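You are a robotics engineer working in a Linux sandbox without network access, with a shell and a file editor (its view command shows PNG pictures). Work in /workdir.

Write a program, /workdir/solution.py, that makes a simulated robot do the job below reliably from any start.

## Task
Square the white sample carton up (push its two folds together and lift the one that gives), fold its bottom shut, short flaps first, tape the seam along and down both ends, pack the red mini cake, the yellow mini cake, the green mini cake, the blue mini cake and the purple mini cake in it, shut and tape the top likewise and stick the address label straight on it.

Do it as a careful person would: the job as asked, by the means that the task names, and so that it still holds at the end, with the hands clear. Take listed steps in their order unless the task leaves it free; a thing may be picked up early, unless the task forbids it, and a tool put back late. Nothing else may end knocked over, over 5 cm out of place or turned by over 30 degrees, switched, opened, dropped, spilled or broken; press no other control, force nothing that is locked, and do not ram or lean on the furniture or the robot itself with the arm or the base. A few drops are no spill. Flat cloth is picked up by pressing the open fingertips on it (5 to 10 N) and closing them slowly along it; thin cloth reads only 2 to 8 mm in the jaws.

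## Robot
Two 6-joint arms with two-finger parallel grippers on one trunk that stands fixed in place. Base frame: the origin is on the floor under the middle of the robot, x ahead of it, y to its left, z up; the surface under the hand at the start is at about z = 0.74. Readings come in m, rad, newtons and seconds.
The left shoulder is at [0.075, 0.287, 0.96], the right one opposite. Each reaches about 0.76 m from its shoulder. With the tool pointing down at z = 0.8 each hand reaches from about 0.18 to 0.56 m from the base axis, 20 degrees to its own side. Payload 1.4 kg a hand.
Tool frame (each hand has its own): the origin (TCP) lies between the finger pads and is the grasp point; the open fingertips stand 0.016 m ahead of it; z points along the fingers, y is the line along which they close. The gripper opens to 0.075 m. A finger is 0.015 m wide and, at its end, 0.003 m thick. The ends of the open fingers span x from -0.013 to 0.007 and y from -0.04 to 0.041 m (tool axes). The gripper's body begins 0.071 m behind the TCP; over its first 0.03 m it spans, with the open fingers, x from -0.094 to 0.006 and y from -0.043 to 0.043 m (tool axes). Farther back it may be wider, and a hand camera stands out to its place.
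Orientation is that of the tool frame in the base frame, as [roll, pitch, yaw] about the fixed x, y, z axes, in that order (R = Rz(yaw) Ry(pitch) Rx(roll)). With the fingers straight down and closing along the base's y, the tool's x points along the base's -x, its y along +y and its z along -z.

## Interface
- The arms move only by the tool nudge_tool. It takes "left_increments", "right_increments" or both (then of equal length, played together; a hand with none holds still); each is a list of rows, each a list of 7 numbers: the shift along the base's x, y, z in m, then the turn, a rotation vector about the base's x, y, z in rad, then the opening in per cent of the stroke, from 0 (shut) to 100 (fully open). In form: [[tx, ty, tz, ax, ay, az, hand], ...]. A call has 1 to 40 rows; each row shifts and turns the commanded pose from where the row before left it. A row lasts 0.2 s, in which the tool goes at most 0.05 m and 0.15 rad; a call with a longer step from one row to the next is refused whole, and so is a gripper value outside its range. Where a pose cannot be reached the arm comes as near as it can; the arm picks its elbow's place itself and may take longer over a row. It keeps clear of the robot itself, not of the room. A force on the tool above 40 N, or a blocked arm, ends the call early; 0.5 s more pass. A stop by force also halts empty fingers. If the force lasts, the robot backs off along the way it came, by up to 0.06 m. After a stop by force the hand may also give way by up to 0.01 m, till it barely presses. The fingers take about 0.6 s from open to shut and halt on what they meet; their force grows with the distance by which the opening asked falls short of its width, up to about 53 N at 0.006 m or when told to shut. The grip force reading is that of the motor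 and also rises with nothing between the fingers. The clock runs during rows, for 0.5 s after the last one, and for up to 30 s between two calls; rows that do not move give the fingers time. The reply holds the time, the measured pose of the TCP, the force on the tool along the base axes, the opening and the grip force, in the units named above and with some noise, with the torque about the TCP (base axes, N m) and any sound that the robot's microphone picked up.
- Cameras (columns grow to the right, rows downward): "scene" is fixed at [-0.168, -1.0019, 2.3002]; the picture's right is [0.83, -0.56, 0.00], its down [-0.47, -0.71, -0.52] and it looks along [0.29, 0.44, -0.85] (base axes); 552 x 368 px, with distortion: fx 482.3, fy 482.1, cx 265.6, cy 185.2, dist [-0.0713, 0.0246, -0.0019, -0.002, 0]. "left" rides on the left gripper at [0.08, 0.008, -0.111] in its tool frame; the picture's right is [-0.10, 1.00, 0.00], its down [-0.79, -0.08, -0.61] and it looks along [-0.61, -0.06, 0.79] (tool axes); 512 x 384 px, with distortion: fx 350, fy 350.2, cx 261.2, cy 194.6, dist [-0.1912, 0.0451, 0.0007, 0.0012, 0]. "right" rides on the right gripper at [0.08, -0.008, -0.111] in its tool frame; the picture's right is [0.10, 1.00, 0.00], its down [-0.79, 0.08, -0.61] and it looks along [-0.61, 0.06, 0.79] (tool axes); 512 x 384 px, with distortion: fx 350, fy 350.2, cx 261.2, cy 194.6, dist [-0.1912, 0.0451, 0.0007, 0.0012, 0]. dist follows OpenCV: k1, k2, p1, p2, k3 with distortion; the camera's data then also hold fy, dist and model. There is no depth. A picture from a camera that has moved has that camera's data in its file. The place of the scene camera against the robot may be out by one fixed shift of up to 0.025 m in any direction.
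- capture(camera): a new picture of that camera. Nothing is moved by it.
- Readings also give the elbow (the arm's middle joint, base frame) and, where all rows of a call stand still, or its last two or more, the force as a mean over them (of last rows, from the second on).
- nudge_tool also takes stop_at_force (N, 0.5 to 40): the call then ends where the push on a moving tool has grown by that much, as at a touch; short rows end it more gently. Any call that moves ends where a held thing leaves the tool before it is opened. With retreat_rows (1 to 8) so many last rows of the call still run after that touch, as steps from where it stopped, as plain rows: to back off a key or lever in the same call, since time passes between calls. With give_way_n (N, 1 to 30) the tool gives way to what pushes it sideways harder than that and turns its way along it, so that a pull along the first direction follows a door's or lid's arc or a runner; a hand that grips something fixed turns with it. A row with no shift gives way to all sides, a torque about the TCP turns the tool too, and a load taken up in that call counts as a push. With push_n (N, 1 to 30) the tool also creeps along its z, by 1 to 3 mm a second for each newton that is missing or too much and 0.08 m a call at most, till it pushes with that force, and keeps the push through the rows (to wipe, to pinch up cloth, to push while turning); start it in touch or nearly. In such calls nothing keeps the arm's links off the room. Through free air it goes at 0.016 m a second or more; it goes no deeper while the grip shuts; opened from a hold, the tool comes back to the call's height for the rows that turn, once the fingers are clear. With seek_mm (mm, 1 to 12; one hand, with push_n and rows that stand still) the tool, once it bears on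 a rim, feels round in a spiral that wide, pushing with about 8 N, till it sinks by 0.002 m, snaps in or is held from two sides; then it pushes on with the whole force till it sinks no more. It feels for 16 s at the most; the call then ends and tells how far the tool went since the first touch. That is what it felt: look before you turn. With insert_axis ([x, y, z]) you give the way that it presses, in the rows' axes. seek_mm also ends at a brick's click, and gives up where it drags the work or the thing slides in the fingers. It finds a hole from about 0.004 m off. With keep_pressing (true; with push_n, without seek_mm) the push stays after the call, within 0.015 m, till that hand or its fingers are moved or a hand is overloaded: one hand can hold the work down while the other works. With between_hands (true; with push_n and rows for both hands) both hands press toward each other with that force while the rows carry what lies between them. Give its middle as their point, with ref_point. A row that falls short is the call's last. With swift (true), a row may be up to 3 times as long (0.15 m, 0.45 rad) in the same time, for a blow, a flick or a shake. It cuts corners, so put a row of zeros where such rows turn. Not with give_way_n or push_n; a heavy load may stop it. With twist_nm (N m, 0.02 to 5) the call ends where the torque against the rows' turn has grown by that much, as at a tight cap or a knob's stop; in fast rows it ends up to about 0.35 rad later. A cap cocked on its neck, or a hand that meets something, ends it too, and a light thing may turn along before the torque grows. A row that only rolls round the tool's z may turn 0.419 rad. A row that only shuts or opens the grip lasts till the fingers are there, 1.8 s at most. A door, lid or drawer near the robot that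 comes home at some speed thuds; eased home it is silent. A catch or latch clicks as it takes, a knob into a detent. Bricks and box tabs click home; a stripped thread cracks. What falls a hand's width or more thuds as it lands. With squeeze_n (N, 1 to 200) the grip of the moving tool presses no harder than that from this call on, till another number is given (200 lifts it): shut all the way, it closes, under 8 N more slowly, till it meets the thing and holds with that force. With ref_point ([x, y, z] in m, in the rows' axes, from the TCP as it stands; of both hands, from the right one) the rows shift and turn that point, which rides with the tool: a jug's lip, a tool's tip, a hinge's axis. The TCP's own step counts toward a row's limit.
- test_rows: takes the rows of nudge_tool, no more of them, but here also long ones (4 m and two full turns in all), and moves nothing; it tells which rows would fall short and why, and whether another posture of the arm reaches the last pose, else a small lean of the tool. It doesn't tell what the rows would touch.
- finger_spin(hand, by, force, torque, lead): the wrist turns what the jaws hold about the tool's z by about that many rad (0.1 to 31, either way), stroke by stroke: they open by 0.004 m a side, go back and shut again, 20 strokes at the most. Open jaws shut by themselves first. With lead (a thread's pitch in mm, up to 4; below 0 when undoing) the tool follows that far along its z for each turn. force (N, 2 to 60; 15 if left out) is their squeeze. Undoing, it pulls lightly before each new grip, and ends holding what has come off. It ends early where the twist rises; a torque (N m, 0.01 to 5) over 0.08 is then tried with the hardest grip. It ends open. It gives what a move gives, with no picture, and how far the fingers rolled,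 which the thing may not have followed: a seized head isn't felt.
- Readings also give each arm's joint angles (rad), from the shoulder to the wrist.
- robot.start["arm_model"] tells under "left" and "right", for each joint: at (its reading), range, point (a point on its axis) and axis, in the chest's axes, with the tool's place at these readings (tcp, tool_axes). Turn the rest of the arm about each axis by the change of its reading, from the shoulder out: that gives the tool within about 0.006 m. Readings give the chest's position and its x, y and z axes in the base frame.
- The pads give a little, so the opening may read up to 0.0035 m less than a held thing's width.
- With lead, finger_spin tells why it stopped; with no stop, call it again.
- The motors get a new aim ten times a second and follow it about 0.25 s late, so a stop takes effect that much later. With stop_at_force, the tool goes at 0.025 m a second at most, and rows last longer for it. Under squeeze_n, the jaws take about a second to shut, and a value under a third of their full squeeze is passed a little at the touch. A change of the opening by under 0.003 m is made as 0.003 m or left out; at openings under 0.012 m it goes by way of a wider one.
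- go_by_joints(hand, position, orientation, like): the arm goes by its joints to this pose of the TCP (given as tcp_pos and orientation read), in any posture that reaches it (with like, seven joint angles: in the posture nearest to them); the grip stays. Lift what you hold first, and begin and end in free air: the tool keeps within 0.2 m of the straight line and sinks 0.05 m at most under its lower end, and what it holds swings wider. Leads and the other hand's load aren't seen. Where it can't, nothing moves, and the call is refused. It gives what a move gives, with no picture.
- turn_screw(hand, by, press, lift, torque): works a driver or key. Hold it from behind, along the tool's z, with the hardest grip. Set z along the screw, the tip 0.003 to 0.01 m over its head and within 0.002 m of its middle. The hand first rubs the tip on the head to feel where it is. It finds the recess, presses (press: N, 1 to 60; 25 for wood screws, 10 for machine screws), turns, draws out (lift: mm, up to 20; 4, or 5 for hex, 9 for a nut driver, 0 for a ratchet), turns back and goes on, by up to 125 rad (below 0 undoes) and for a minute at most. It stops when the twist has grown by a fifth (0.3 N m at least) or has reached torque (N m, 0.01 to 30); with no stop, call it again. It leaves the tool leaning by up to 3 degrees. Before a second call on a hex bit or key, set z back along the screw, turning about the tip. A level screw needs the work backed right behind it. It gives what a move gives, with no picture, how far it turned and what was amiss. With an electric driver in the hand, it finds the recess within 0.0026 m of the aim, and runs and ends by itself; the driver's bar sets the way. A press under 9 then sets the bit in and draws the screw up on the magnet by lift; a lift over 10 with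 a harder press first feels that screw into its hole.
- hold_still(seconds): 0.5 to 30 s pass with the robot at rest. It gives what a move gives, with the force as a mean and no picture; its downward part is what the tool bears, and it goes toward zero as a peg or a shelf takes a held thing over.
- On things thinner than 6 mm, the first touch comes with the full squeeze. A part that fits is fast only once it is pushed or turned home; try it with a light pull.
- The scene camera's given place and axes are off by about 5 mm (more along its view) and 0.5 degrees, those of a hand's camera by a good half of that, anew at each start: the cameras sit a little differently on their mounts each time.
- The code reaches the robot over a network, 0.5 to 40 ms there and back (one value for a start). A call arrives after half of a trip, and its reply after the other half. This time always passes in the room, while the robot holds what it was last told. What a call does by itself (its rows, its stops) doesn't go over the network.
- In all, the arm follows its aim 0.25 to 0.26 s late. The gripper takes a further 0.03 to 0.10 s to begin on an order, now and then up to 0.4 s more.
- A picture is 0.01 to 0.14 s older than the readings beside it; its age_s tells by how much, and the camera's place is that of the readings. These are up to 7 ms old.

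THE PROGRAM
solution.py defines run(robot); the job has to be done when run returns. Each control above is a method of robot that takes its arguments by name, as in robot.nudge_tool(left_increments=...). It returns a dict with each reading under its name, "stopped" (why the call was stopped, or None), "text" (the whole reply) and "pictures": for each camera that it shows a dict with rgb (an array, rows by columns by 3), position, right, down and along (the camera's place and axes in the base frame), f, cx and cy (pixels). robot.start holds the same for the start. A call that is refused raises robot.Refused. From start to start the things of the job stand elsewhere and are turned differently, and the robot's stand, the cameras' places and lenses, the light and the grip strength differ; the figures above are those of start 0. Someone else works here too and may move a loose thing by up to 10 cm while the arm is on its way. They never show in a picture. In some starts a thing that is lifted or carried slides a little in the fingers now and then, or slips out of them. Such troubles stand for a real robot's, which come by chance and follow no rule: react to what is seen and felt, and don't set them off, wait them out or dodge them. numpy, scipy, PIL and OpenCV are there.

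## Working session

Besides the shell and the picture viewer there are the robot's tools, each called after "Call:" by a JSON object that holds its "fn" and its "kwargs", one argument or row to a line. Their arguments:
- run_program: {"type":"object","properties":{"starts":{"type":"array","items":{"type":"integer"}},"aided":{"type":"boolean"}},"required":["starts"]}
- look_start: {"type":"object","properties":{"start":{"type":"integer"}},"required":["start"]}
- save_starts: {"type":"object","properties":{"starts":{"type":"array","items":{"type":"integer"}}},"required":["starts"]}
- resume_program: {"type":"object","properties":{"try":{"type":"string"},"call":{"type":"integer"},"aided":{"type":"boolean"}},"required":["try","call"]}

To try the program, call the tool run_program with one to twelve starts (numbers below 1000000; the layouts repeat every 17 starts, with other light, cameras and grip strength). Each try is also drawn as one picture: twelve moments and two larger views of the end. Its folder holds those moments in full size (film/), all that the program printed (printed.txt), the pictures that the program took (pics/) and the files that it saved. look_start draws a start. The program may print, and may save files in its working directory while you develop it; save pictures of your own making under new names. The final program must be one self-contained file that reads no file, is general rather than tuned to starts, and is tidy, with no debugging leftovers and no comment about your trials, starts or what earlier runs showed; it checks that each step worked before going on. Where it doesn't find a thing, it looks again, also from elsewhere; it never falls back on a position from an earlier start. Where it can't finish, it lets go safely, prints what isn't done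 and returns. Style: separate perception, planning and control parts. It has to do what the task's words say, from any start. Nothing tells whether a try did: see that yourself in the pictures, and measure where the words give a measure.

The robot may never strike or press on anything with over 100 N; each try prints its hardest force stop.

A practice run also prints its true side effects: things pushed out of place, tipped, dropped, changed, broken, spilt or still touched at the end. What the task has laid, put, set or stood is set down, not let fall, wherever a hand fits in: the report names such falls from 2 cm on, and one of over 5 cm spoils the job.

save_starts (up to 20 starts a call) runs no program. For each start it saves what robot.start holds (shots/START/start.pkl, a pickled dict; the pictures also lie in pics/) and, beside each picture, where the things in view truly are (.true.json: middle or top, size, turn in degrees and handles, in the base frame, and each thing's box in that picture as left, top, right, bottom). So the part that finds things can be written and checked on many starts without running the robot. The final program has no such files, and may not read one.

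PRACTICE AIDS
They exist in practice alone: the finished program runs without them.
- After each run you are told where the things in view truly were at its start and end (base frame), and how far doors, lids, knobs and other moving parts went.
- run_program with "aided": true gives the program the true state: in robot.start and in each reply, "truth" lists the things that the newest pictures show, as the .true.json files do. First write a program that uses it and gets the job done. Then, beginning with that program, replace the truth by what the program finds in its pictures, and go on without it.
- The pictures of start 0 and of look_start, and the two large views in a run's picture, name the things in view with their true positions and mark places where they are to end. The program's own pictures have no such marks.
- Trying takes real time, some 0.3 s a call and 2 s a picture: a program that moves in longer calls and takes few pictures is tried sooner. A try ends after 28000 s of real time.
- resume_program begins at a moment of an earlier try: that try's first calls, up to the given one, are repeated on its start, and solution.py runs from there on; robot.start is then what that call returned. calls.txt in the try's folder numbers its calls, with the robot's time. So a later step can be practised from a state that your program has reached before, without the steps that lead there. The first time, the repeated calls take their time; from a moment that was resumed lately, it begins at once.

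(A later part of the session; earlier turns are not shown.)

Call:
{"fn": "run_program", "kwargs": {
  "starts": [324,325,326,327,328,330,331,332,334,335,336,337],
  "aided": true
}}

```text
start 324: the program ran to its end; ended at 1404 s after 790 calls; force stops 0; side effects: none; picture: runs/089_start324/film.png
truly, at the start (base frame, m): white sample carton middle [0.523, -0.15, 0.742], turned -87.0 degrees; mini cake middle [0.572, 0.284, 0.76], turned 4.0 degrees; white sample carton inside top [0.479, -0.153, 0.828], turned -87.0 degrees; mini cake middle [0.436, 0.159, 0.76], turned -23.0 degrees; mini cake middle [0.446, 0.062, 0.76], turned -95.0 degrees; mini cake middle [0.595, 0.198, 0.76], turned -27.0 degrees; mini cake middle [0.588, 0.035, 0.76], turned -5.0 degrees; address label middle [0.712, 0.004, 0.815], turned -69.0 degrees; white sample carton left bottom flap middle [0.431, -0.12, 0.749], turned to 0.0 degrees (shut 90.0, open 0.0); white sample carton front bottom flap middle [0.429, -0.155, 0.742], turned to 0.0 degrees (shut 90.0, open 0.0); white sample carton left wall middle [0.521, -0.115, 0.749], turned to 2.0 degrees (shut 90.0, open 0.0); white sample carton back bottom flap middle [0.439, -0.325, 0.752], turned to 0.0 degrees (shut 90.0, open 0.0); white sample carton right bottom flap middle [0.445, -0.36, 0.745], turned to -0.0 degrees (shut 90.0, open 0.0); white sample carton back wall middle [0.533, -0.32, 0.752], turned to 178.0 degrees (shut 90.0, open 0.0); white sample carton left top flap middle [0.611, -0.11, 0.749], turned to 0.0 degrees (shut 90.0, open 0.0); white sample carton front top flap middle [0.617, -0.145, 0.742], turned to 0.0 degrees (shut 90.0, open 0.0)
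truly, at the end (base frame, m): white sample carton middle [0.53, -0.168, 0.792], turned -52.0 degrees; address label middle [0.45, -0.204, 0.845], turned -141.0 degrees; white sample carton back top flap middle [0.428, -0.249, 0.843], turned to 90.2 degrees (shut 90.0, open 0.0); white sample carton back wall middle [0.394, -0.275, 0.792], turned to 90.4 degrees (shut 90.0, open 0.0); white sample carton right top flap middle [0.51, -0.284, 0.839], turned to 90.0 degrees (shut 90.0, open 0.0); white sample carton left top flap middle [0.413, -0.159, 0.839], turned to 90.0 degrees (shut 90.0, open 0.0); white sample carton front top flap middle [0.496, -0.194, 0.843], turned to 90.3 degrees (shut 90.0, open 0.0); white sample carton right wall middle [0.537, -0.317, 0.792], turned to 89.6 degrees (shut 90.0, open 0.0)
truly, parts that move: white sample carton left bottom flap turns from 90 (shut) to 0 (open) degrees: 0 at the start, 0 to 104 on the way, 89.7 at the end; white sample carton front bottom flap turns from 90 (shut) to 0 (open) degrees: 0 at the start, -53 to 90.3 on the way, 90 at the end; white sample carton left wall turns from 90 (shut) to 0 (open) degrees: 2 at the start, 2 to 135 on the way, 89.6 at the end; white sample carton back bottom flap turns from 90 (shut) to 0 (open) degrees: 0 at the start, -52.5 to 90.3 on the way, 90 at the end; white sample carton right bottom flap turns from 90 (shut) to 0 (open) degrees: -0 at the start, -1.2 to 153.5 on the way, 89.7 at the end; white sample carton back wall turns from 90 (shut) to 0 (open) degrees: 178 at the start, 45 to 178 on the way, 90.4 at the end; white sample carton left top flap turns from 90 (shut) to 0 (open) degrees: 0 at the start, 0 to 102.2 on the way, 90 at the end; white sample carton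 front top flap turns from 90 (shut) to 0 (open) degrees: 0 at the start, -43.1 to 90.3 on the way, 90.3 at the end
reached end

start 325: the program ran to its end; ended at 1291 s after 742 calls; force stops 0; side effects: none; picture: runs/089_start325/film.png
truly, at the start (base frame, m): white sample carton middle [0.429, -0.158, 0.742], turned -62.0 degrees; mini cake middle [0.357, 0.211, 0.76], turned 75.0 degrees; white sample carton inside top [0.389, -0.179, 0.828], turned -62.0 degrees; mini cake middle [0.449, 0.257, 0.76], turned 110.0 degrees; mini cake middle [0.302, 0.042, 0.76], turned 172.0 degrees; mini cake middle [0.493, 0.066, 0.76], turned 116.0 degrees; mini cake middle [0.385, 0.06, 0.76], turned -89.0 degrees; address label middle [0.599, 0.064, 0.815], turned -105.0 degrees; white sample carton left bottom flap middle [0.333, -0.169, 0.749], turned to 0.0 degrees (shut 90.0, open 0.0); white sample carton front bottom flap middle [0.346, -0.202, 0.742], turned to 0.0 degrees (shut 90.0, open 0.0); white sample carton left wall middle [0.412, -0.127, 0.749], turned to 2.0 degrees (shut 90.0, open 0.0); label feeder middle [0.624, 0.058, 0.777], turned -105.0 degrees; white sample carton left top flap middle [0.492, -0.085, 0.749], turned to 0.0 degrees (shut 90.0, open 0.0); white sample carton front top flap middle [0.512, -0.114, 0.742], turned to 0.0 degrees (shut 90.0, open 0.0); white sample carton back bottom flap middle [0.425, -0.352, 0.752], turned to 0.0 degrees (shut 90.0, open 0.0); white sample carton back wall middle [0.508, -0.308, 0.752], turned to 178.0 degrees (shut 90.0, open 0.0)
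truly, at the end (base frame, m): white sample carton middle [0.511, -0.172, 0.792], turned -54.0 degrees; address label middle [0.431, -0.208, 0.845], turned -142.0 degrees; white sample carton back top flap middle [0.406, -0.249, 0.843], turned to 90.2 degrees (shut 90.0, open 0.0); white sample carton back wall middle [0.371, -0.275, 0.792], turned to 90.1 degrees (shut 90.0, open 0.0); white sample carton right top flap middle [0.487, -0.287, 0.839], turned to 90.0 degrees (shut 90.0, open 0.0); white sample carton left top flap middle [0.394, -0.16, 0.839], turned to 90.0 degrees (shut 90.0, open 0.0); white sample carton right wall middle [0.513, -0.322, 0.792], turned to 89.9 degrees (shut 90.0, open 0.0); white sample carton front top flap middle [0.476, -0.198, 0.843], turned to 90.3 degrees (shut 90.0, open 0.0)
truly, parts that move: white sample carton left bottom flap turns from 90 (shut) to 0 (open) degrees: 0 at the start, 0 to 102.1 on the way, 89.7 at the end; white sample carton front bottom flap turns from 90 (shut) to 0 (open) degrees: 0 at the start, -53.1 to 90.3 on the way, 90 at the end; white sample carton left wall turns from 90 (shut) to 0 (open) degrees: 2 at the start, 2 to 135 on the way, 89.9 at the end; white sample carton left top flap turns from 90 (shut) to 0 (open) degrees: 0 at the start, -0.4 to 100.5 on the way, 90 at the end; white sample carton front top flap turns from 90 (shut) to 0 (open) degrees: 0 at the start, -52.2 to 90.3 on the way, 90.3 at the end; white sample carton back bottom flap turns from 90 (shut) to 0 (open) degrees: 0 at the start, -42.7 to 90.3 on the way, 90 at the end; white sample carton back wall turns from 90 (shut) to 0 (open) degrees: 178 at the start, 45 to 178 on the way, 90.1 at the end; white sample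 carton right bottom flap turns from 90 (shut) to 0 (open) degrees: -0 at the start, -0.1 to 150.3 on the way, 89.7 at the end
reached end

start 326: the program ran to its end; ended at 1280 s after 709 calls; force stops 0; side effects: none; picture: runs/089_start326/film.png
truly, at the start (base frame, m): white sample carton middle [0.372, -0.214, 0.742], turned -88.0 degrees; mini cake middle [0.294, 0.19, 0.76], turned 18.0 degrees; white sample carton inside top [0.327, -0.216, 0.828], turned -88.0 degrees; mini cake middle [0.327, 0.031, 0.76], turned -106.0 degrees; mini cake middle [0.42, -0.016, 0.76], turned -171.0 degrees; mini cake middle [0.541, -0.087, 0.76], turned 9.0 degrees; mini cake middle [0.376, 0.221, 0.76], turned -108.0 degrees; address label middle [0.537, 0.071, 0.815], turned -88.0 degrees; white sample carton left bottom flap middle [0.28, -0.183, 0.749], turned to 0.0 degrees (shut 90.0, open 0.0); white sample carton front bottom flap middle [0.278, -0.218, 0.742], turned to 0.0 degrees (shut 90.0, open 0.0); white sample carton left wall middle [0.37, -0.179, 0.749], turned to 2.0 degrees (shut 90.0, open 0.0); white sample carton left top flap middle [0.46, -0.175, 0.749], turned to 0.0 degrees (shut 90.0, open 0.0); white sample carton front top flap middle [0.465, -0.21, 0.742], turned to 0.0 degrees (shut 90.0, open 0.0); label feeder middle [0.563, 0.072, 0.777], turned -88.0 degrees; white sample carton back bottom flap middle [0.285, -0.388, 0.752], turned to 0.0 degrees (shut 90.0, open 0.0); white sample carton back wall middle [0.379, -0.384, 0.752], turned to 178.0 degrees (shut 90.0, open 0.0)
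truly, at the end (base frame, m): white sample carton middle [0.518, -0.173, 0.792], turned -54.0 degrees; address label middle [0.437, -0.207, 0.845], turned -144.0 degrees; white sample carton back top flap middle [0.412, -0.25, 0.843], turned to 90.2 degrees (shut 90.0, open 0.0); white sample carton back wall middle [0.377, -0.275, 0.792], turned to 90.2 degrees (shut 90.0, open 0.0); white sample carton right top flap middle [0.494, -0.287, 0.839], turned to 90.0 degrees (shut 90.0, open 0.0); white sample carton left top flap middle [0.401, -0.16, 0.839], turned to 90.0 degrees (shut 90.0, open 0.0); red tape gun middle [0.454, -0.62, 0.769], turned 13.0 degrees; white sample carton right wall middle [0.519, -0.322, 0.792], turned to 89.8 degrees (shut 90.0, open 0.0); white sample carton front top flap middle [0.483, -0.198, 0.843], turned to 90.2 degrees (shut 90.0, open 0.0)
truly, parts that move: white sample carton left bottom flap turns from 90 (shut) to 0 (open) degrees: 0 at the start, 0 to 102.9 on the way, 89.7 at the end; white sample carton front bottom flap turns from 90 (shut) to 0 (open) degrees: 0 at the start, -52.7 to 90.3 on the way, 90 at the end; white sample carton left wall turns from 90 (shut) to 0 (open) degrees: 2 at the start, 2 to 135 on the way, 89.8 at the end; white sample carton left top flap turns from 90 (shut) to 0 (open) degrees: 0 at the start, -1.6 to 99.9 on the way, 90 at the end; white sample carton front top flap turns from 90 (shut) to 0 (open) degrees: 0 at the start, -53 to 90.3 on the way, 90.2 at the end; white sample carton back bottom flap turns from 90 (shut) to 0 (open) degrees: 0 at the start, -42.8 to 90.3 on the way, 90 at the end; white sample carton back wall turns from 90 (shut) to 0 (open) degrees: 178 at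 the start, 45 to 178 on the way, 90.2 at the end; white sample carton right bottom flap turns from 90 (shut) to 0 (open) degrees: -0 at the start, -0.6 to 154.1 on the way, 89.7 at the end
reached end

start 327: the program ran to its end; ended at 1368 s after 766 calls; force stops 0; side effects: none; picture: runs/089_start327/film.png
truly, at the start (base frame, m): white sample carton middle [0.49, -0.233, 0.742], turned -90.0 degrees; mini cake middle [0.442, 0.24, 0.76], turned 81.0 degrees; white sample carton inside top [0.446, -0.233, 0.828], turned -90.0 degrees; mini cake middle [0.579, 0.186, 0.76], turned -65.0 degrees; mini cake middle [0.355, -0.013, 0.76], turned 168.0 degrees; mini cake middle [0.531, -0.04, 0.76], turned 149.0 degrees; mini cake middle [0.351, 0.26, 0.76], turned -73.0 degrees; address label middle [0.611, 0.07, 0.815], turned -92.0 degrees; white sample carton left bottom flap middle [0.4, -0.198, 0.749], turned to 0.0 degrees (shut 90.0, open 0.0); white sample carton front bottom flap middle [0.396, -0.233, 0.742], turned to 0.0 degrees (shut 90.0, open 0.0); white sample carton left wall middle [0.49, -0.198, 0.749], turned to 2.0 degrees (shut 90.0, open 0.0); white sample carton left top flap middle [0.58, -0.198, 0.749], turned to 0.0 degrees (shut 90.0, open 0.0); white sample carton back bottom flap middle [0.396, -0.403, 0.752], turned to 0.0 degrees (shut 90.0, open 0.0); white sample carton front top flap middle [0.584, -0.233, 0.742], turned to 0.0 degrees (shut 90.0, open 0.0); white sample carton back wall middle [0.49, -0.403, 0.752], turned to 178.0 degrees (shut 90.0, open 0.0); label feeder middle [0.637, 0.069, 0.777], turned -92.0 degrees
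truly, at the end (base frame, m): white sample carton middle [0.526, -0.166, 0.792], turned -54.0 degrees; address label middle [0.445, -0.207, 0.845], turned -143.0 degrees; white sample carton back top flap middle [0.42, -0.243, 0.843], turned to 90.2 degrees (shut 90.0, open 0.0); white sample carton back wall middle [0.385, -0.269, 0.792], turned to 90.1 degrees (shut 90.0, open 0.0); white sample carton right top flap middle [0.502, -0.281, 0.839], turned to 90.0 degrees (shut 90.0, open 0.0); white sample carton left top flap middle [0.409, -0.154, 0.839], turned to 90.0 degrees (shut 90.0, open 0.0); white sample carton right wall middle [0.527, -0.316, 0.792], turned to 89.9 degrees (shut 90.0, open 0.0); white sample carton front top flap middle [0.491, -0.192, 0.843], turned to 90.2 degrees (shut 90.0, open 0.0); red tape gun middle [0.474, -0.617, 0.769], turned 8.0 degrees
truly, parts that move: white sample carton left bottom flap turns from 90 (shut) to 0 (open) degrees: 0 at the start, -0.9 to 101.5 on the way, 89.7 at the end; white sample carton front bottom flap turns from 90 (shut) to 0 (open) degrees: 0 at the start, -53.2 to 90.3 on the way, 90 at the end; white sample carton left wall turns from 90 (shut) to 0 (open) degrees: 2 at the start, 2 to 135 on the way, 89.9 at the end; white sample carton left top flap turns from 90 (shut) to 0 (open) degrees: 0 at the start, -0.8 to 101.8 on the way, 90 at the end; white sample carton back bottom flap turns from 90 (shut) to 0 (open) degrees: 0 at the start, -42.7 to 90.3 on the way, 90 at the end; white sample carton front top flap turns from 90 (shut) to 0 (open) degrees: 0 at the start, -51.8 to 90.3 on the way, 90.2 at the end; white sample carton back wall turns from 90 (shut) to 0 (open) degrees: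 178 at the start, 45 to 178 on the way, 90.1 at the end; white sample carton back top flap turns from 90 (shut) to 0 (open) degrees: 0 at the start, -52.6 to 90.3 on the way, 90.2 at the end
reached end

start 328: the program ran to its end; ended at 1434 s after 828 calls; force stops 0; side effects: none; picture: runs/089_start328/film.png
truly, at the start (base frame, m): white sample carton middle [0.549, -0.247, 0.742], turned -110.0 degrees; mini cake middle [0.39, 0.066, 0.76], turned 1.0 degrees; white sample carton inside top [0.507, -0.232, 0.828], turned -110.0 degrees; mini cake middle [0.657, 0.17, 0.76], turned 126.0 degrees; mini cake middle [0.385, -0.093, 0.76], turned -87.0 degrees; mini cake middle [0.557, 0.041, 0.76], turned -45.0 degrees; mini cake middle [0.519, -0.05, 0.76], turned 107.0 degrees; address label middle [0.673, -0.009, 0.815], turned -82.0 degrees; white sample carton left bottom flap middle [0.476, -0.183, 0.749], turned to 0.0 degrees (shut 90.0, open 0.0); white sample carton front bottom flap middle [0.46, -0.215, 0.742], turned to 0.0 degrees (shut 90.0, open 0.0); white sample carton back bottom flap middle [0.403, -0.375, 0.752], turned to 0.0 degrees (shut 90.0, open 0.0); white sample carton left wall middle [0.561, -0.214, 0.749], turned to 2.0 degrees (shut 90.0, open 0.0); white sample carton back wall middle [0.492, -0.407, 0.752], turned to 178.0 degrees (shut 90.0, open 0.0); white sample carton left top flap middle [0.645, -0.244, 0.749], turned to 0.0 degrees (shut 90.0, open 0.0); white sample carton front top flap middle [0.637, -0.278, 0.742], turned to 0.0 degrees (shut 90.0, open 0.0); white sample carton back top flap middle [0.58, -0.438, 0.752], turned to 0.0 degrees (shut 90.0, open 0.0)
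truly, at the end (base frame, m): white sample carton middle [0.521, -0.17, 0.792], turned -53.0 degrees; address label middle [0.445, -0.203, 0.845], turned -142.0 degrees; white sample carton back top flap middle [0.416, -0.248, 0.843], turned to 90.2 degrees (shut 90.0, open 0.0); white sample carton back wall middle [0.381, -0.273, 0.792], turned to 90.1 degrees (shut 90.0, open 0.0); white sample carton right top flap middle [0.498, -0.285, 0.839], turned to 90.0 degrees (shut 90.0, open 0.0); white sample carton left top flap middle [0.404, -0.158, 0.839], turned to 90.0 degrees (shut 90.0, open 0.0); white sample carton right wall middle [0.523, -0.319, 0.792], turned to 89.9 degrees (shut 90.0, open 0.0); white sample carton front top flap middle [0.486, -0.195, 0.843], turned to 90.2 degrees (shut 90.0, open 0.0)
truly, parts that move: white sample carton left bottom flap turns from 90 (shut) to 0 (open) degrees: 0 at the start, -0.5 to 102.2 on the way, 89.7 at the end; white sample carton front bottom flap turns from 90 (shut) to 0 (open) degrees: 0 at the start, -53.4 to 90.3 on the way, 90 at the end; white sample carton back bottom flap turns from 90 (shut) to 0 (open) degrees: 0 at the start, -52.5 to 90.3 on the way, 90 at the end; white sample carton left wall turns from 90 (shut) to 0 (open) degrees: 2 at the start, 2 to 135 on the way, 89.9 at the end; white sample carton back wall turns from 90 (shut) to 0 (open) degrees: 178 at the start, 45 to 178 on the way, 90.1 at the end; white sample carton left top flap turns from 90 (shut) to 0 (open) degrees: 0 at the start, -0.1 to 101.4 on the way, 90 at the end; white sample carton front top flap turns from 90 (shut) to 0 (open) degrees: 0 at the start, -43.1 to 90.3 on the way, 90.2 at the end; white sample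 carton back top flap turns from 90 (shut) to 0 (open) degrees: 0 at the start, -53.3 to 90.3 on the way, 90.2 at the end
Trouble: an arm was stopped: stopped in row 6 (right hand): the held thing left the tool; the commanded pose is now the measured one.
reached end

start 330: the program ran to its end; ended at 1350 s after 778 calls; force stops 0; side effects: none; picture: runs/089_start330/film.png
truly, at the start (base frame, m): white sample carton middle [0.462, -0.197, 0.742], turned -88.0 degrees; mini cake middle [0.514, 0.272, 0.76], turned 101.0 degrees; white sample carton inside top [0.418, -0.198, 0.828], turned -88.0 degrees; mini cake middle [0.694, -0.135, 0.76], turned 163.0 degrees; mini cake middle [0.533, 0.008, 0.76], turned -174.0 degrees; mini cake middle [0.452, 0.108, 0.76], turned -46.0 degrees; mini cake middle [0.412, 0.203, 0.76], turned 156.0 degrees; address label middle [0.631, 0.082, 0.815], turned -91.0 degrees; white sample carton back bottom flap middle [0.373, -0.369, 0.752], turned to 0.0 degrees (shut 90.0, open 0.0); white sample carton back wall middle [0.467, -0.366, 0.752], turned to 178.0 degrees (shut 90.0, open 0.0); white sample carton front bottom flap middle [0.369, -0.199, 0.742], turned to 0.0 degrees (shut 90.0, open 0.0); white sample carton back top flap middle [0.561, -0.364, 0.752], turned to 0.0 degrees (shut 90.0, open 0.0); white sample carton left bottom flap middle [0.372, -0.164, 0.749], turned to 0.0 degrees (shut 90.0, open 0.0); red tape gun middle [0.593, -0.584, 0.769], turned 13.0 degrees; white sample carton left wall middle [0.462, -0.162, 0.749], turned to 2.0 degrees (shut 90.0, open 0.0)
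truly, at the end (base frame, m): white sample carton middle [0.524, -0.174, 0.792], turned -54.0 degrees; address label middle [0.442, -0.215, 0.845], turned -145.0 degrees; white sample carton back top flap middle [0.418, -0.25, 0.843], turned to 90.2 degrees (shut 90.0, open 0.0); white sample carton back wall middle [0.383, -0.276, 0.792], turned to 90.1 degrees (shut 90.0, open 0.0); white sample carton right top flap middle [0.5, -0.289, 0.839], turned to 89.9 degrees (shut 90.0, open 0.0); white sample carton left top flap middle [0.408, -0.161, 0.839], turned to 89.9 degrees (shut 90.0, open 0.0); white sample carton right wall middle [0.525, -0.324, 0.792], turned to 89.9 degrees (shut 90.0, open 0.0); white sample carton front top flap middle [0.489, -0.199, 0.843], turned to 89.9 degrees (shut 90.0, open 0.0)
truly, parts that move: white sample carton back bottom flap turns from 90 (shut) to 0 (open) degrees: 0 at the start, -42.3 to 90.3 on the way, 90 at the end; white sample carton back wall turns from 90 (shut) to 0 (open) degrees: 178 at the start, 45 to 178 on the way, 90.1 at the end; white sample carton front bottom flap turns from 90 (shut) to 0 (open) degrees: 0 at the start, -53.4 to 90.3 on the way, 90 at the end; white sample carton back top flap turns from 90 (shut) to 0 (open) degrees: 0 at the start, -53.4 to 90.3 on the way, 90.2 at the end; white sample carton left bottom flap turns from 90 (shut) to 0 (open) degrees: 0 at the start, -0.4 to 99.4 on the way, 89.7 at the end; white sample carton left wall turns from 90 (shut) to 0 (open) degrees: 2 at the start, 2 to 135 on the way, 89.9 at the end; white sample carton left top flap turns from 90 (shut) to 0 (open) degrees: 0 at the start, 0 to 101.1 on the way, 89.9 at the end; white sample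 carton front top flap turns from 90 (shut) to 0 (open) degrees: 0 at the start, -51.7 to 90.3 on the way, 89.9 at the end
reached end

start 331: the program ran to its end; ended at 1318 s after 764 calls; force stops 0; side effects: none; picture: runs/089_start331/film.png
truly, at the start (base frame, m): white sample carton middle [0.396, -0.335, 0.742], turned -112.0 degrees; mini cake middle [0.322, 0.082, 0.76], turned -167.0 degrees; white sample carton inside top [0.355, -0.318, 0.828], turned -112.0 degrees; mini cake middle [0.431, 0.119, 0.76], turned -127.0 degrees; mini cake middle [0.339, -0.095, 0.76], turned -124.0 degrees; mini cake middle [0.41, 0.03, 0.76], turned -85.0 degrees; mini cake middle [0.506, -0.151, 0.76], turned 79.0 degrees; address label middle [0.577, 0.021, 0.815], turned -122.0 degrees; white sample carton left bottom flap middle [0.327, -0.268, 0.749], turned to 0.0 degrees (shut 90.0, open 0.0); white sample carton front bottom flap middle [0.31, -0.299, 0.742], turned to 0.0 degrees (shut 90.0, open 0.0); white sample carton left wall middle [0.41, -0.302, 0.749], turned to 2.0 degrees (shut 90.0, open 0.0); white sample carton left top flap middle [0.493, -0.336, 0.749], turned to 0.0 degrees (shut 90.0, open 0.0); white sample carton front top flap middle [0.483, -0.37, 0.742], turned to 0.0 degrees (shut 90.0, open 0.0); white sample carton back bottom flap middle [0.245, -0.456, 0.752], turned to 0.0 degrees (shut 90.0, open 0.0); white sample carton back wall middle [0.332, -0.492, 0.752], turned to 178.0 degrees (shut 90.0, open 0.0); white sample carton back top flap middle [0.419, -0.527, 0.752], turned to 0.0 degrees (shut 90.0, open 0.0)
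truly, at the end (base frame, m): white sample carton middle [0.513, -0.168, 0.792], turned -53.0 degrees; address label middle [0.433, -0.208, 0.845], turned -142.0 degrees; white sample carton back top flap middle [0.409, -0.247, 0.843], turned to 90.2 degrees (shut 90.0, open 0.0); white sample carton back wall middle [0.375, -0.273, 0.792], turned to 90.0 degrees (shut 90.0, open 0.0); white sample carton right top flap middle [0.492, -0.283, 0.839], turned to 90.0 degrees (shut 90.0, open 0.0); white sample carton left top flap middle [0.396, -0.158, 0.839], turned to 90.0 degrees (shut 90.0, open 0.0); red tape gun middle [0.357, -0.714, 0.769], turned -3.0 degrees; white sample carton right wall middle [0.518, -0.317, 0.792], turned to 90.0 degrees (shut 90.0, open 0.0); white sample carton front top flap middle [0.479, -0.194, 0.843], turned to 90.2 degrees (shut 90.0, open 0.0)
truly, parts that move: white sample carton left bottom flap turns from 90 (shut) to 0 (open) degrees: 0 at the start, -0.3 to 102.1 on the way, 89.7 at the end; white sample carton front bottom flap turns from 90 (shut) to 0 (open) degrees: 0 at the start, -53 to 90.3 on the way, 90 at the end; white sample carton left wall turns from 90 (shut) to 0 (open) degrees: 2 at the start, 2 to 135 on the way, 90 at the end; white sample carton left top flap turns from 90 (shut) to 0 (open) degrees: 0 at the start, -0.4 to 100.6 on the way, 90 at the end; white sample carton front top flap turns from 90 (shut) to 0 (open) degrees: 0 at the start, -52.2 to 90.3 on the way, 90.2 at the end; white sample carton back bottom flap turns from 90 (shut) to 0 (open) degrees: 0 at the start, -42.5 to 90.3 on the way, 90 at the end; white sample carton back wall turns from 90 (shut) to 0 (open) degrees: 178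 at the start, 45 to 178 on the way, 90 at the end; white sample carton back top flap turns from 90 (shut) to 0 (open) degrees: 0 at the start, -53 to 90.3 on the way, 90.2 at the end
reached end

start 332: the program ran to its end; ended at 1287 s after 732 calls; force stops 0; side effects: none; picture: runs/089_start332/film.png
truly, at the start (base frame, m): white sample carton middle [0.408, -0.235, 0.742], turned -82.0 degrees; mini cake middle [0.455, 0.237, 0.76], turned 4.0 degrees; white sample carton inside top [0.364, -0.242, 0.828], turned -82.0 degrees; mini cake middle [0.386, 0.041, 0.76], turned -41.0 degrees; mini cake middle [0.357, -0.054, 0.76], turned -102.0 degrees; mini cake middle [0.361, 0.155, 0.76], turned -80.0 degrees; mini cake middle [0.557, -0.014, 0.76], turned 79.0 degrees; address label middle [0.567, 0.132, 0.815], turned -62.0 degrees; white sample carton left bottom flap middle [0.315, -0.213, 0.749], turned to 0.0 degrees (shut 90.0, open 0.0); white sample carton left wall middle [0.404, -0.201, 0.749], turned to 2.0 degrees (shut 90.0, open 0.0); white sample carton front bottom flap middle [0.315, -0.248, 0.742], turned to 0.0 degrees (shut 90.0, open 0.0); white sample carton left top flap middle [0.493, -0.188, 0.749], turned to 0.0 degrees (shut 90.0, open 0.0); white sample carton front top flap middle [0.501, -0.222, 0.742], turned to 0.0 degrees (shut 90.0, open 0.0); label feeder middle [0.59, 0.144, 0.777], turned -62.0 degrees; white sample carton back bottom flap middle [0.339, -0.417, 0.752], turned to 0.0 degrees (shut 90.0, open 0.0); white sample carton back wall middle [0.432, -0.404, 0.752], turned to 178.0 degrees (shut 90.0, open 0.0)
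truly, at the end (base frame, m): white sample carton middle [0.523, -0.168, 0.792], turned -54.0 degrees; address label middle [0.442, -0.207, 0.845], turned -143.0 degrees; white sample carton back top flap middle [0.417, -0.245, 0.843], turned to 90.2 degrees (shut 90.0, open 0.0); white sample carton back wall middle [0.382, -0.271, 0.792], turned to 90.5 degrees (shut 90.0, open 0.0); white sample carton right top flap middle [0.498, -0.284, 0.839], turned to 90.0 degrees (shut 90.0, open 0.0); white sample carton left top flap middle [0.407, -0.155, 0.839], turned to 90.0 degrees (shut 90.0, open 0.0); white sample carton right wall middle [0.523, -0.318, 0.792], turned to 89.5 degrees (shut 90.0, open 0.0); white sample carton front top flap middle [0.488, -0.193, 0.843], turned to 90.2 degrees (shut 90.0, open 0.0)
truly, parts that move: white sample carton left bottom flap turns from 90 (shut) to 0 (open) degrees: 0 at the start, -0.2 to 102.3 on the way, 89.7 at the end; white sample carton left wall turns from 90 (shut) to 0 (open) degrees: 2 at the start, 2 to 135 on the way, 89.5 at the end; white sample carton front bottom flap turns from 90 (shut) to 0 (open) degrees: 0 at the start, -53.5 to 90.3 on the way, 90 at the end; white sample carton left top flap turns from 90 (shut) to 0 (open) degrees: 0 at the start, -0.5 to 102 on the way, 90 at the end; white sample carton front top flap turns from 90 (shut) to 0 (open) degrees: 0 at the start, -52.8 to 90.3 on the way, 90.2 at the end; white sample carton back bottom flap turns from 90 (shut) to 0 (open) degrees: 0 at the start, -42.7 to 90.3 on the way, 90 at the end; white sample carton back wall turns from 90 (shut) to 0 (open) degrees: 178 at the start, 45 to 178 on the way, 90.5 at the end; white sample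 carton right bottom flap turns from 90 (shut) to 0 (open) degrees: -0 at the start, -0.1 to 149.8 on the way, 89.7 at the end
reached end

start 334: the program ran to its end; ended at 1436 s after 857 calls; force stops 0; side effects: none; picture: runs/089_start334/film.png
truly, at the start (base frame, m): mini cake middle [0.452, 0.166, 0.76], turned 175.0 degrees; white sample carton inside top [0.521, -0.252, 0.828], turned -117.0 degrees; mini cake middle [0.383, -0.078, 0.76], turned -116.0 degrees; mini cake middle [0.544, 0.041, 0.76], turned -102.0 degrees; mini cake middle [0.542, 0.13, 0.76], turned 67.0 degrees; mini cake middle [0.503, -0.052, 0.76], turned -178.0 degrees; address label middle [0.657, 0.004, 0.815], turned -111.0 degrees; white sample carton front bottom flap middle [0.477, -0.229, 0.742], turned to 0.0 degrees (shut 90.0, open 0.0); white sample carton left bottom flap middle [0.496, -0.2, 0.749], turned to 0.0 degrees (shut 90.0, open 0.0); white sample carton back bottom flap middle [0.4, -0.381, 0.752], turned to 0.0 degrees (shut 90.0, open 0.0); white sample carton right bottom flap middle [0.388, -0.414, 0.745], turned to -0.0 degrees (shut 90.0, open 0.0); white sample carton left wall middle [0.576, -0.24, 0.749], turned to 2.0 degrees (shut 90.0, open 0.0); white sample carton back wall middle [0.484, -0.423, 0.752], turned to 178.0 degrees (shut 90.0, open 0.0); white sample carton right wall middle [0.468, -0.455, 0.745], turned to 2.0 degrees (shut 90.0, open 0.0); white sample carton left top flap middle [0.656, -0.281, 0.749], turned to 0.0 degrees (shut 90.0, open 0.0); white sample carton front top flap middle [0.644, -0.314, 0.742], turned to 0.0 degrees (shut 90.0, open 0.0)
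truly, at the end (base frame, m): white sample carton middle [0.522, -0.168, 0.792], turned -53.0 degrees; address label middle [0.445, -0.209, 0.845], turned -141.0 degrees; white sample carton back top flap middle [0.418, -0.247, 0.843], turned to 90.2 degrees (shut 90.0, open 0.0); white sample carton back wall middle [0.384, -0.273, 0.792], turned to 90.2 degrees (shut 90.0, open 0.0); white sample carton right top flap middle [0.5, -0.284, 0.839], turned to 89.9 degrees (shut 90.0, open 0.0); white sample carton left top flap middle [0.406, -0.158, 0.839], turned to 89.9 degrees (shut 90.0, open 0.0); white sample carton right wall middle [0.526, -0.318, 0.792], turned to 89.8 degrees (shut 90.0, open 0.0); white sample carton front top flap middle [0.488, -0.194, 0.843], turned to 90.1 degrees (shut 90.0, open 0.0)
truly, parts that move: white sample carton front bottom flap turns from 90 (shut) to 0 (open) degrees: 0 at the start, -53 to 90.3 on the way, 90 at the end; white sample carton left bottom flap turns from 90 (shut) to 0 (open) degrees: 0 at the start, -0.5 to 105.1 on the way, 89.7 at the end; white sample carton back bottom flap turns from 90 (shut) to 0 (open) degrees: 0 at the start, -52.1 to 90.3 on the way, 90 at the end; white sample carton right bottom flap turns from 90 (shut) to 0 (open) degrees: -0 at the start, -0.1 to 152.3 on the way, 89.7 at the end; white sample carton left wall turns from 90 (shut) to 0 (open) degrees: 2 at the start, 2 to 135 on the way, 89.8 at the end; white sample carton back wall turns from 90 (shut) to 0 (open) degrees: 178 at the start, 45 to 178 on the way, 90.2 at the end; white sample carton right wall turns from 90 (shut) to 0 (open) degrees: 2 at the start, 2 to 135 on the way, 89.8 at the end; white sample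 carton left top flap turns from 90 (shut) to 0 (open) degrees: 0 at the start, -0.4 to 102.5 on the way, 89.9 at the end
Trouble: there is no room or reach to take the tape gun.
Trouble: there is no room or reach to take the tape gun.
reached end

start 335: the program ran to its end; ended at 1434 s after 821 calls; force stops 0; side effects: none; picture: runs/089_start335/film.png
truly, at the start (base frame, m): white sample carton middle [0.446, -0.323, 0.742], turned -95.0 degrees; mini cake middle [0.437, 0.052, 0.76], turned 58.0 degrees; white sample carton inside top [0.402, -0.319, 0.828], turned -95.0 degrees; mini cake middle [0.365, -0.042, 0.76], turned -45.0 degrees; mini cake middle [0.357, -0.129, 0.76], turned -105.0 degrees; mini cake middle [0.522, 0.063, 0.76], turned 106.0 degrees; mini cake middle [0.452, -0.155, 0.76], turned -154.0 degrees; address label middle [0.603, -0.071, 0.815], turned -95.0 degrees; white sample carton left bottom flap middle [0.359, -0.281, 0.749], turned to 0.0 degrees (shut 90.0, open 0.0); white sample carton front bottom flap middle [0.352, -0.315, 0.742], turned to 0.0 degrees (shut 90.0, open 0.0); white sample carton left wall middle [0.449, -0.288, 0.749], turned to 2.0 degrees (shut 90.0, open 0.0); white sample carton back bottom flap middle [0.338, -0.485, 0.752], turned to 0.0 degrees (shut 90.0, open 0.0); white sample carton left top flap middle [0.539, -0.296, 0.749], turned to 0.0 degrees (shut 90.0, open 0.0); white sample carton front top flap middle [0.539, -0.331, 0.742], turned to 0.0 degrees (shut 90.0, open 0.0); white sample carton back wall middle [0.432, -0.492, 0.752], turned to 178.0 degrees (shut 90.0, open 0.0); white sample carton back top flap middle [0.525, -0.5, 0.752], turned to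 0.0 degrees (shut 90.0, open 0.0)
truly, at the end (base frame, m): white sample carton middle [0.509, -0.176, 0.792], turned -54.0 degrees; address label middle [0.429, -0.212, 0.845], turned -142.0 degrees; white sample carton back top flap middle [0.403, -0.253, 0.843], turned to 90.2 degrees (shut 90.0, open 0.0); white sample carton back wall middle [0.368, -0.278, 0.792], turned to 90.0 degrees (shut 90.0, open 0.0); white sample carton right top flap middle [0.485, -0.291, 0.839], turned to 90.0 degrees (shut 90.0, open 0.0); white sample carton left top flap middle [0.392, -0.164, 0.839], turned to 90.0 degrees (shut 90.0, open 0.0); white sample carton right wall middle [0.51, -0.326, 0.792], turned to 90.0 degrees (shut 90.0, open 0.0); white sample carton front top flap middle [0.474, -0.202, 0.843], turned to 90.3 degrees (shut 90.0, open 0.0)
truly, parts that move: white sample carton left bottom flap turns from 90 (shut) to 0 (open) degrees: 0 at the start, 0 to 98 on the way, 89.7 at the end; white sample carton front bottom flap turns from 90 (shut) to 0 (open) degrees: 0 at the start, -52.6 to 90.3 on the way, 90 at the end; white sample carton left wall turns from 90 (shut) to 0 (open) degrees: 2 at the start, 2 to 135 on the way, 90 at the end; white sample carton back bottom flap turns from 90 (shut) to 0 (open) degrees: 0 at the start, -42.4 to 90.3 on the way, 90 at the end; white sample carton left top flap turns from 90 (shut) to 0 (open) degrees: 0 at the start, 0 to 101.4 on the way, 90 at the end; white sample carton front top flap turns from 90 (shut) to 0 (open) degrees: 0 at the start, -52 to 90.3 on the way, 90.3 at the end; white sample carton back wall turns from 90 (shut) to 0 (open) degrees: 178 at the start, 45 to 178 on the way, 90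 at the end; white sample carton back top flap turns from 90 (shut) to 0 (open) degrees: 0 at the start, -52.3 to 90.3 on the way, 90.2 at the end
reached end

start 336: the program ran to its end; ended at 1529 s after 912 calls; force stops 0; side effects: none; picture: runs/089_start336/film.png
truly, at the start (base frame, m): white sample carton middle [0.473, -0.188, 0.742], turned -48.0 degrees; mini cake middle [0.328, 0.249, 0.76], turned -118.0 degrees; white sample carton inside top [0.44, -0.218, 0.828], turned -48.0 degrees; mini cake middle [0.347, 0.112, 0.76], turned -173.0 degrees; mini cake middle [0.371, -0.016, 0.76], turned -100.0 degrees; mini cake middle [0.434, 0.143, 0.76], turned -108.0 degrees; mini cake middle [0.534, 0.058, 0.76], turned 6.0 degrees; address label middle [0.604, 0.176, 0.815], turned -66.0 degrees; white sample carton left bottom flap middle [0.383, -0.222, 0.749], turned to 0.0 degrees (shut 90.0, open 0.0); white sample carton front bottom flap middle [0.403, -0.251, 0.742], turned to 0.0 degrees (shut 90.0, open 0.0); white sample carton left wall middle [0.45, -0.162, 0.749], turned to 2.0 degrees (shut 90.0, open 0.0); white sample carton left top flap middle [0.516, -0.101, 0.749], turned to 0.0 degrees (shut 90.0, open 0.0); white sample carton front top flap middle [0.543, -0.125, 0.742], turned to 0.0 degrees (shut 90.0, open 0.0); white sample carton back bottom flap middle [0.517, -0.377, 0.752], turned to 0.0 degrees (shut 90.0, open 0.0); white sample carton back wall middle [0.587, -0.314, 0.752], turned to 178.0 degrees (shut 90.0, open 0.0); white sample carton back top flap middle [0.657, -0.251, 0.752], turned to 0.0 degrees (shut 90.0, open 0.0)
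truly, at the end (base frame, m): white sample carton middle [0.526, -0.169, 0.792], turned -53.0 degrees; address label middle [0.446, -0.209, 0.845], turned -143.0 degrees; white sample carton back top flap middle [0.422, -0.248, 0.843], turned to 90.2 degrees (shut 90.0, open 0.0); white sample carton back wall middle [0.387, -0.274, 0.792], turned to 90.0 degrees (shut 90.0, open 0.0); white sample carton right top flap middle [0.504, -0.284, 0.839], turned to 89.9 degrees (shut 90.0, open 0.0); white sample carton left top flap middle [0.409, -0.159, 0.839], turned to 89.9 degrees (shut 90.0, open 0.0); white sample carton right wall middle [0.53, -0.318, 0.792], turned to 90.0 degrees (shut 90.0, open 0.0); white sample carton front top flap middle [0.491, -0.195, 0.843], turned to 89.9 degrees (shut 90.0, open 0.0); white sample carton left wall middle [0.383, -0.124, 0.792], turned to 90.0 degrees (shut 90.0, open 0.0)
truly, parts that move: white sample carton left bottom flap turns from 90 (shut) to 0 (open) degrees: 0 at the start, 0 to 102.7 on the way, 89.7 at the end; white sample carton front bottom flap turns from 90 (shut) to 0 (open) degrees: 0 at the start, -53.8 to 90.3 on the way, 90 at the end; white sample carton left wall turns from 90 (shut) to 0 (open) degrees: 2 at the start, 2 to 135 on the way, 90 at the end; white sample carton left top flap turns from 90 (shut) to 0 (open) degrees: 0 at the start, -0.4 to 101.8 on the way, 89.9 at the end; white sample carton front top flap turns from 90 (shut) to 0 (open) degrees: 0 at the start, -42.7 to 90.3 on the way, 89.9 at the end; white sample carton back bottom flap turns from 90 (shut) to 0 (open) degrees: 0 at the start, -51.9 to 90.3 on the way, 90 at the end; white sample carton back wall turns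 from 90 (shut) to 0 (open) degrees: 178 at the start, 45 to 178 on the way, 90 at the end; white sample carton back top flap turns from 90 (shut) to 0 (open) degrees: 0 at the start, -53.6 to 90.3 on the way, 90.2 at the end
Trouble: the flat carton does not come to its place.
Trouble: the label does not show on the carton.
reached end

start 337: the program ran to its end; ended at 1359 s after 778 calls; force stops 0; side effects: none; picture: runs/089_start337/film.png
truly, at the start (base frame, m): white sample carton middle [0.502, -0.12, 0.742], turned -71.0 degrees; mini cake middle [0.448, 0.067, 0.76], turned 42.0 degrees; white sample carton inside top [0.46, -0.134, 0.828], turned -71.0 degrees; mini cake middle [0.576, 0.317, 0.76], turned 179.0 degrees; mini cake middle [0.388, 0.172, 0.76], turned -175.0 degrees; mini cake middle [0.41, 0.265, 0.76], turned 33.0 degrees; mini cake middle [0.536, 0.11, 0.76], turned -46.0 degrees; address label middle [0.689, 0.163, 0.815], turned -47.0 degrees; white sample carton left bottom flap middle [0.406, -0.116, 0.749], turned to 0.0 degrees (shut 90.0, open 0.0); white sample carton front bottom flap middle [0.413, -0.15, 0.742], turned to 0.0 degrees (shut 90.0, open 0.0); white sample carton left wall middle [0.491, -0.087, 0.749], turned to 2.0 degrees (shut 90.0, open 0.0); white sample carton left top flap middle [0.576, -0.058, 0.749], turned to 0.0 degrees (shut 90.0, open 0.0); white sample carton front top flap middle [0.591, -0.09, 0.742], turned to 0.0 degrees (shut 90.0, open 0.0); white sample carton back bottom flap middle [0.468, -0.311, 0.752], turned to 0.0 degrees (shut 90.0, open 0.0); white sample carton back wall middle [0.557, -0.281, 0.752], turned to 178.0 degrees (shut 90.0, open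 0.0)
truly, at the end (base frame, m): white sample carton middle [0.529, -0.171, 0.792], turned -54.0 degrees; address label middle [0.449, -0.21, 0.845], turned -144.0 degrees; white sample carton back top flap middle [0.425, -0.25, 0.843], turned to 90.2 degrees (shut 90.0, open 0.0); white sample carton back wall middle [0.391, -0.276, 0.792], turned to 91.0 degrees (shut 90.0, open 0.0); white sample carton right top flap middle [0.506, -0.287, 0.839], turned to 89.9 degrees (shut 90.0, open 0.0); white sample carton left top flap middle [0.414, -0.159, 0.839], turned to 89.9 degrees (shut 90.0, open 0.0); white sample carton right wall middle [0.532, -0.321, 0.792], turned to 89.0 degrees (shut 90.0, open 0.0); white sample carton front top flap middle [0.494, -0.196, 0.843], turned to 90.1 degrees (shut 90.0, open 0.0)
truly, parts that move: white sample carton left bottom flap turns from 90 (shut) to 0 (open) degrees: 0 at the start, -0.3 to 101.3 on the way, 89.7 at the end; white sample carton front bottom flap turns from 90 (shut) to 0 (open) degrees: 0 at the start, -53.5 to 90.3 on the way, 90 at the end; white sample carton left wall turns from 90 (shut) to 0 (open) degrees: 2 at the start, 2 to 135 on the way, 89 at the end; white sample carton left top flap turns from 90 (shut) to 0 (open) degrees: 0 at the start, -0.6 to 104.2 on the way, 89.9 at the end; white sample carton front top flap turns from 90 (shut) to 0 (open) degrees: 0 at the start, -43.2 to 90.3 on the way, 90.1 at the end; white sample carton back bottom flap turns from 90 (shut) to 0 (open) degrees: 0 at the start, -52.2 to 90.3 on the way, 90 at the end; white sample carton back wall turns from 90 (shut) to 0 (open) degrees: 178 at the start, 45 to 178 on the way, 91 at the end; white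 sample carton back top flap turns from 90 (shut) to 0 (open) degrees: 0 at the start, -52.8 to 90.3 on the way, 90.2 at the end
reached end
```

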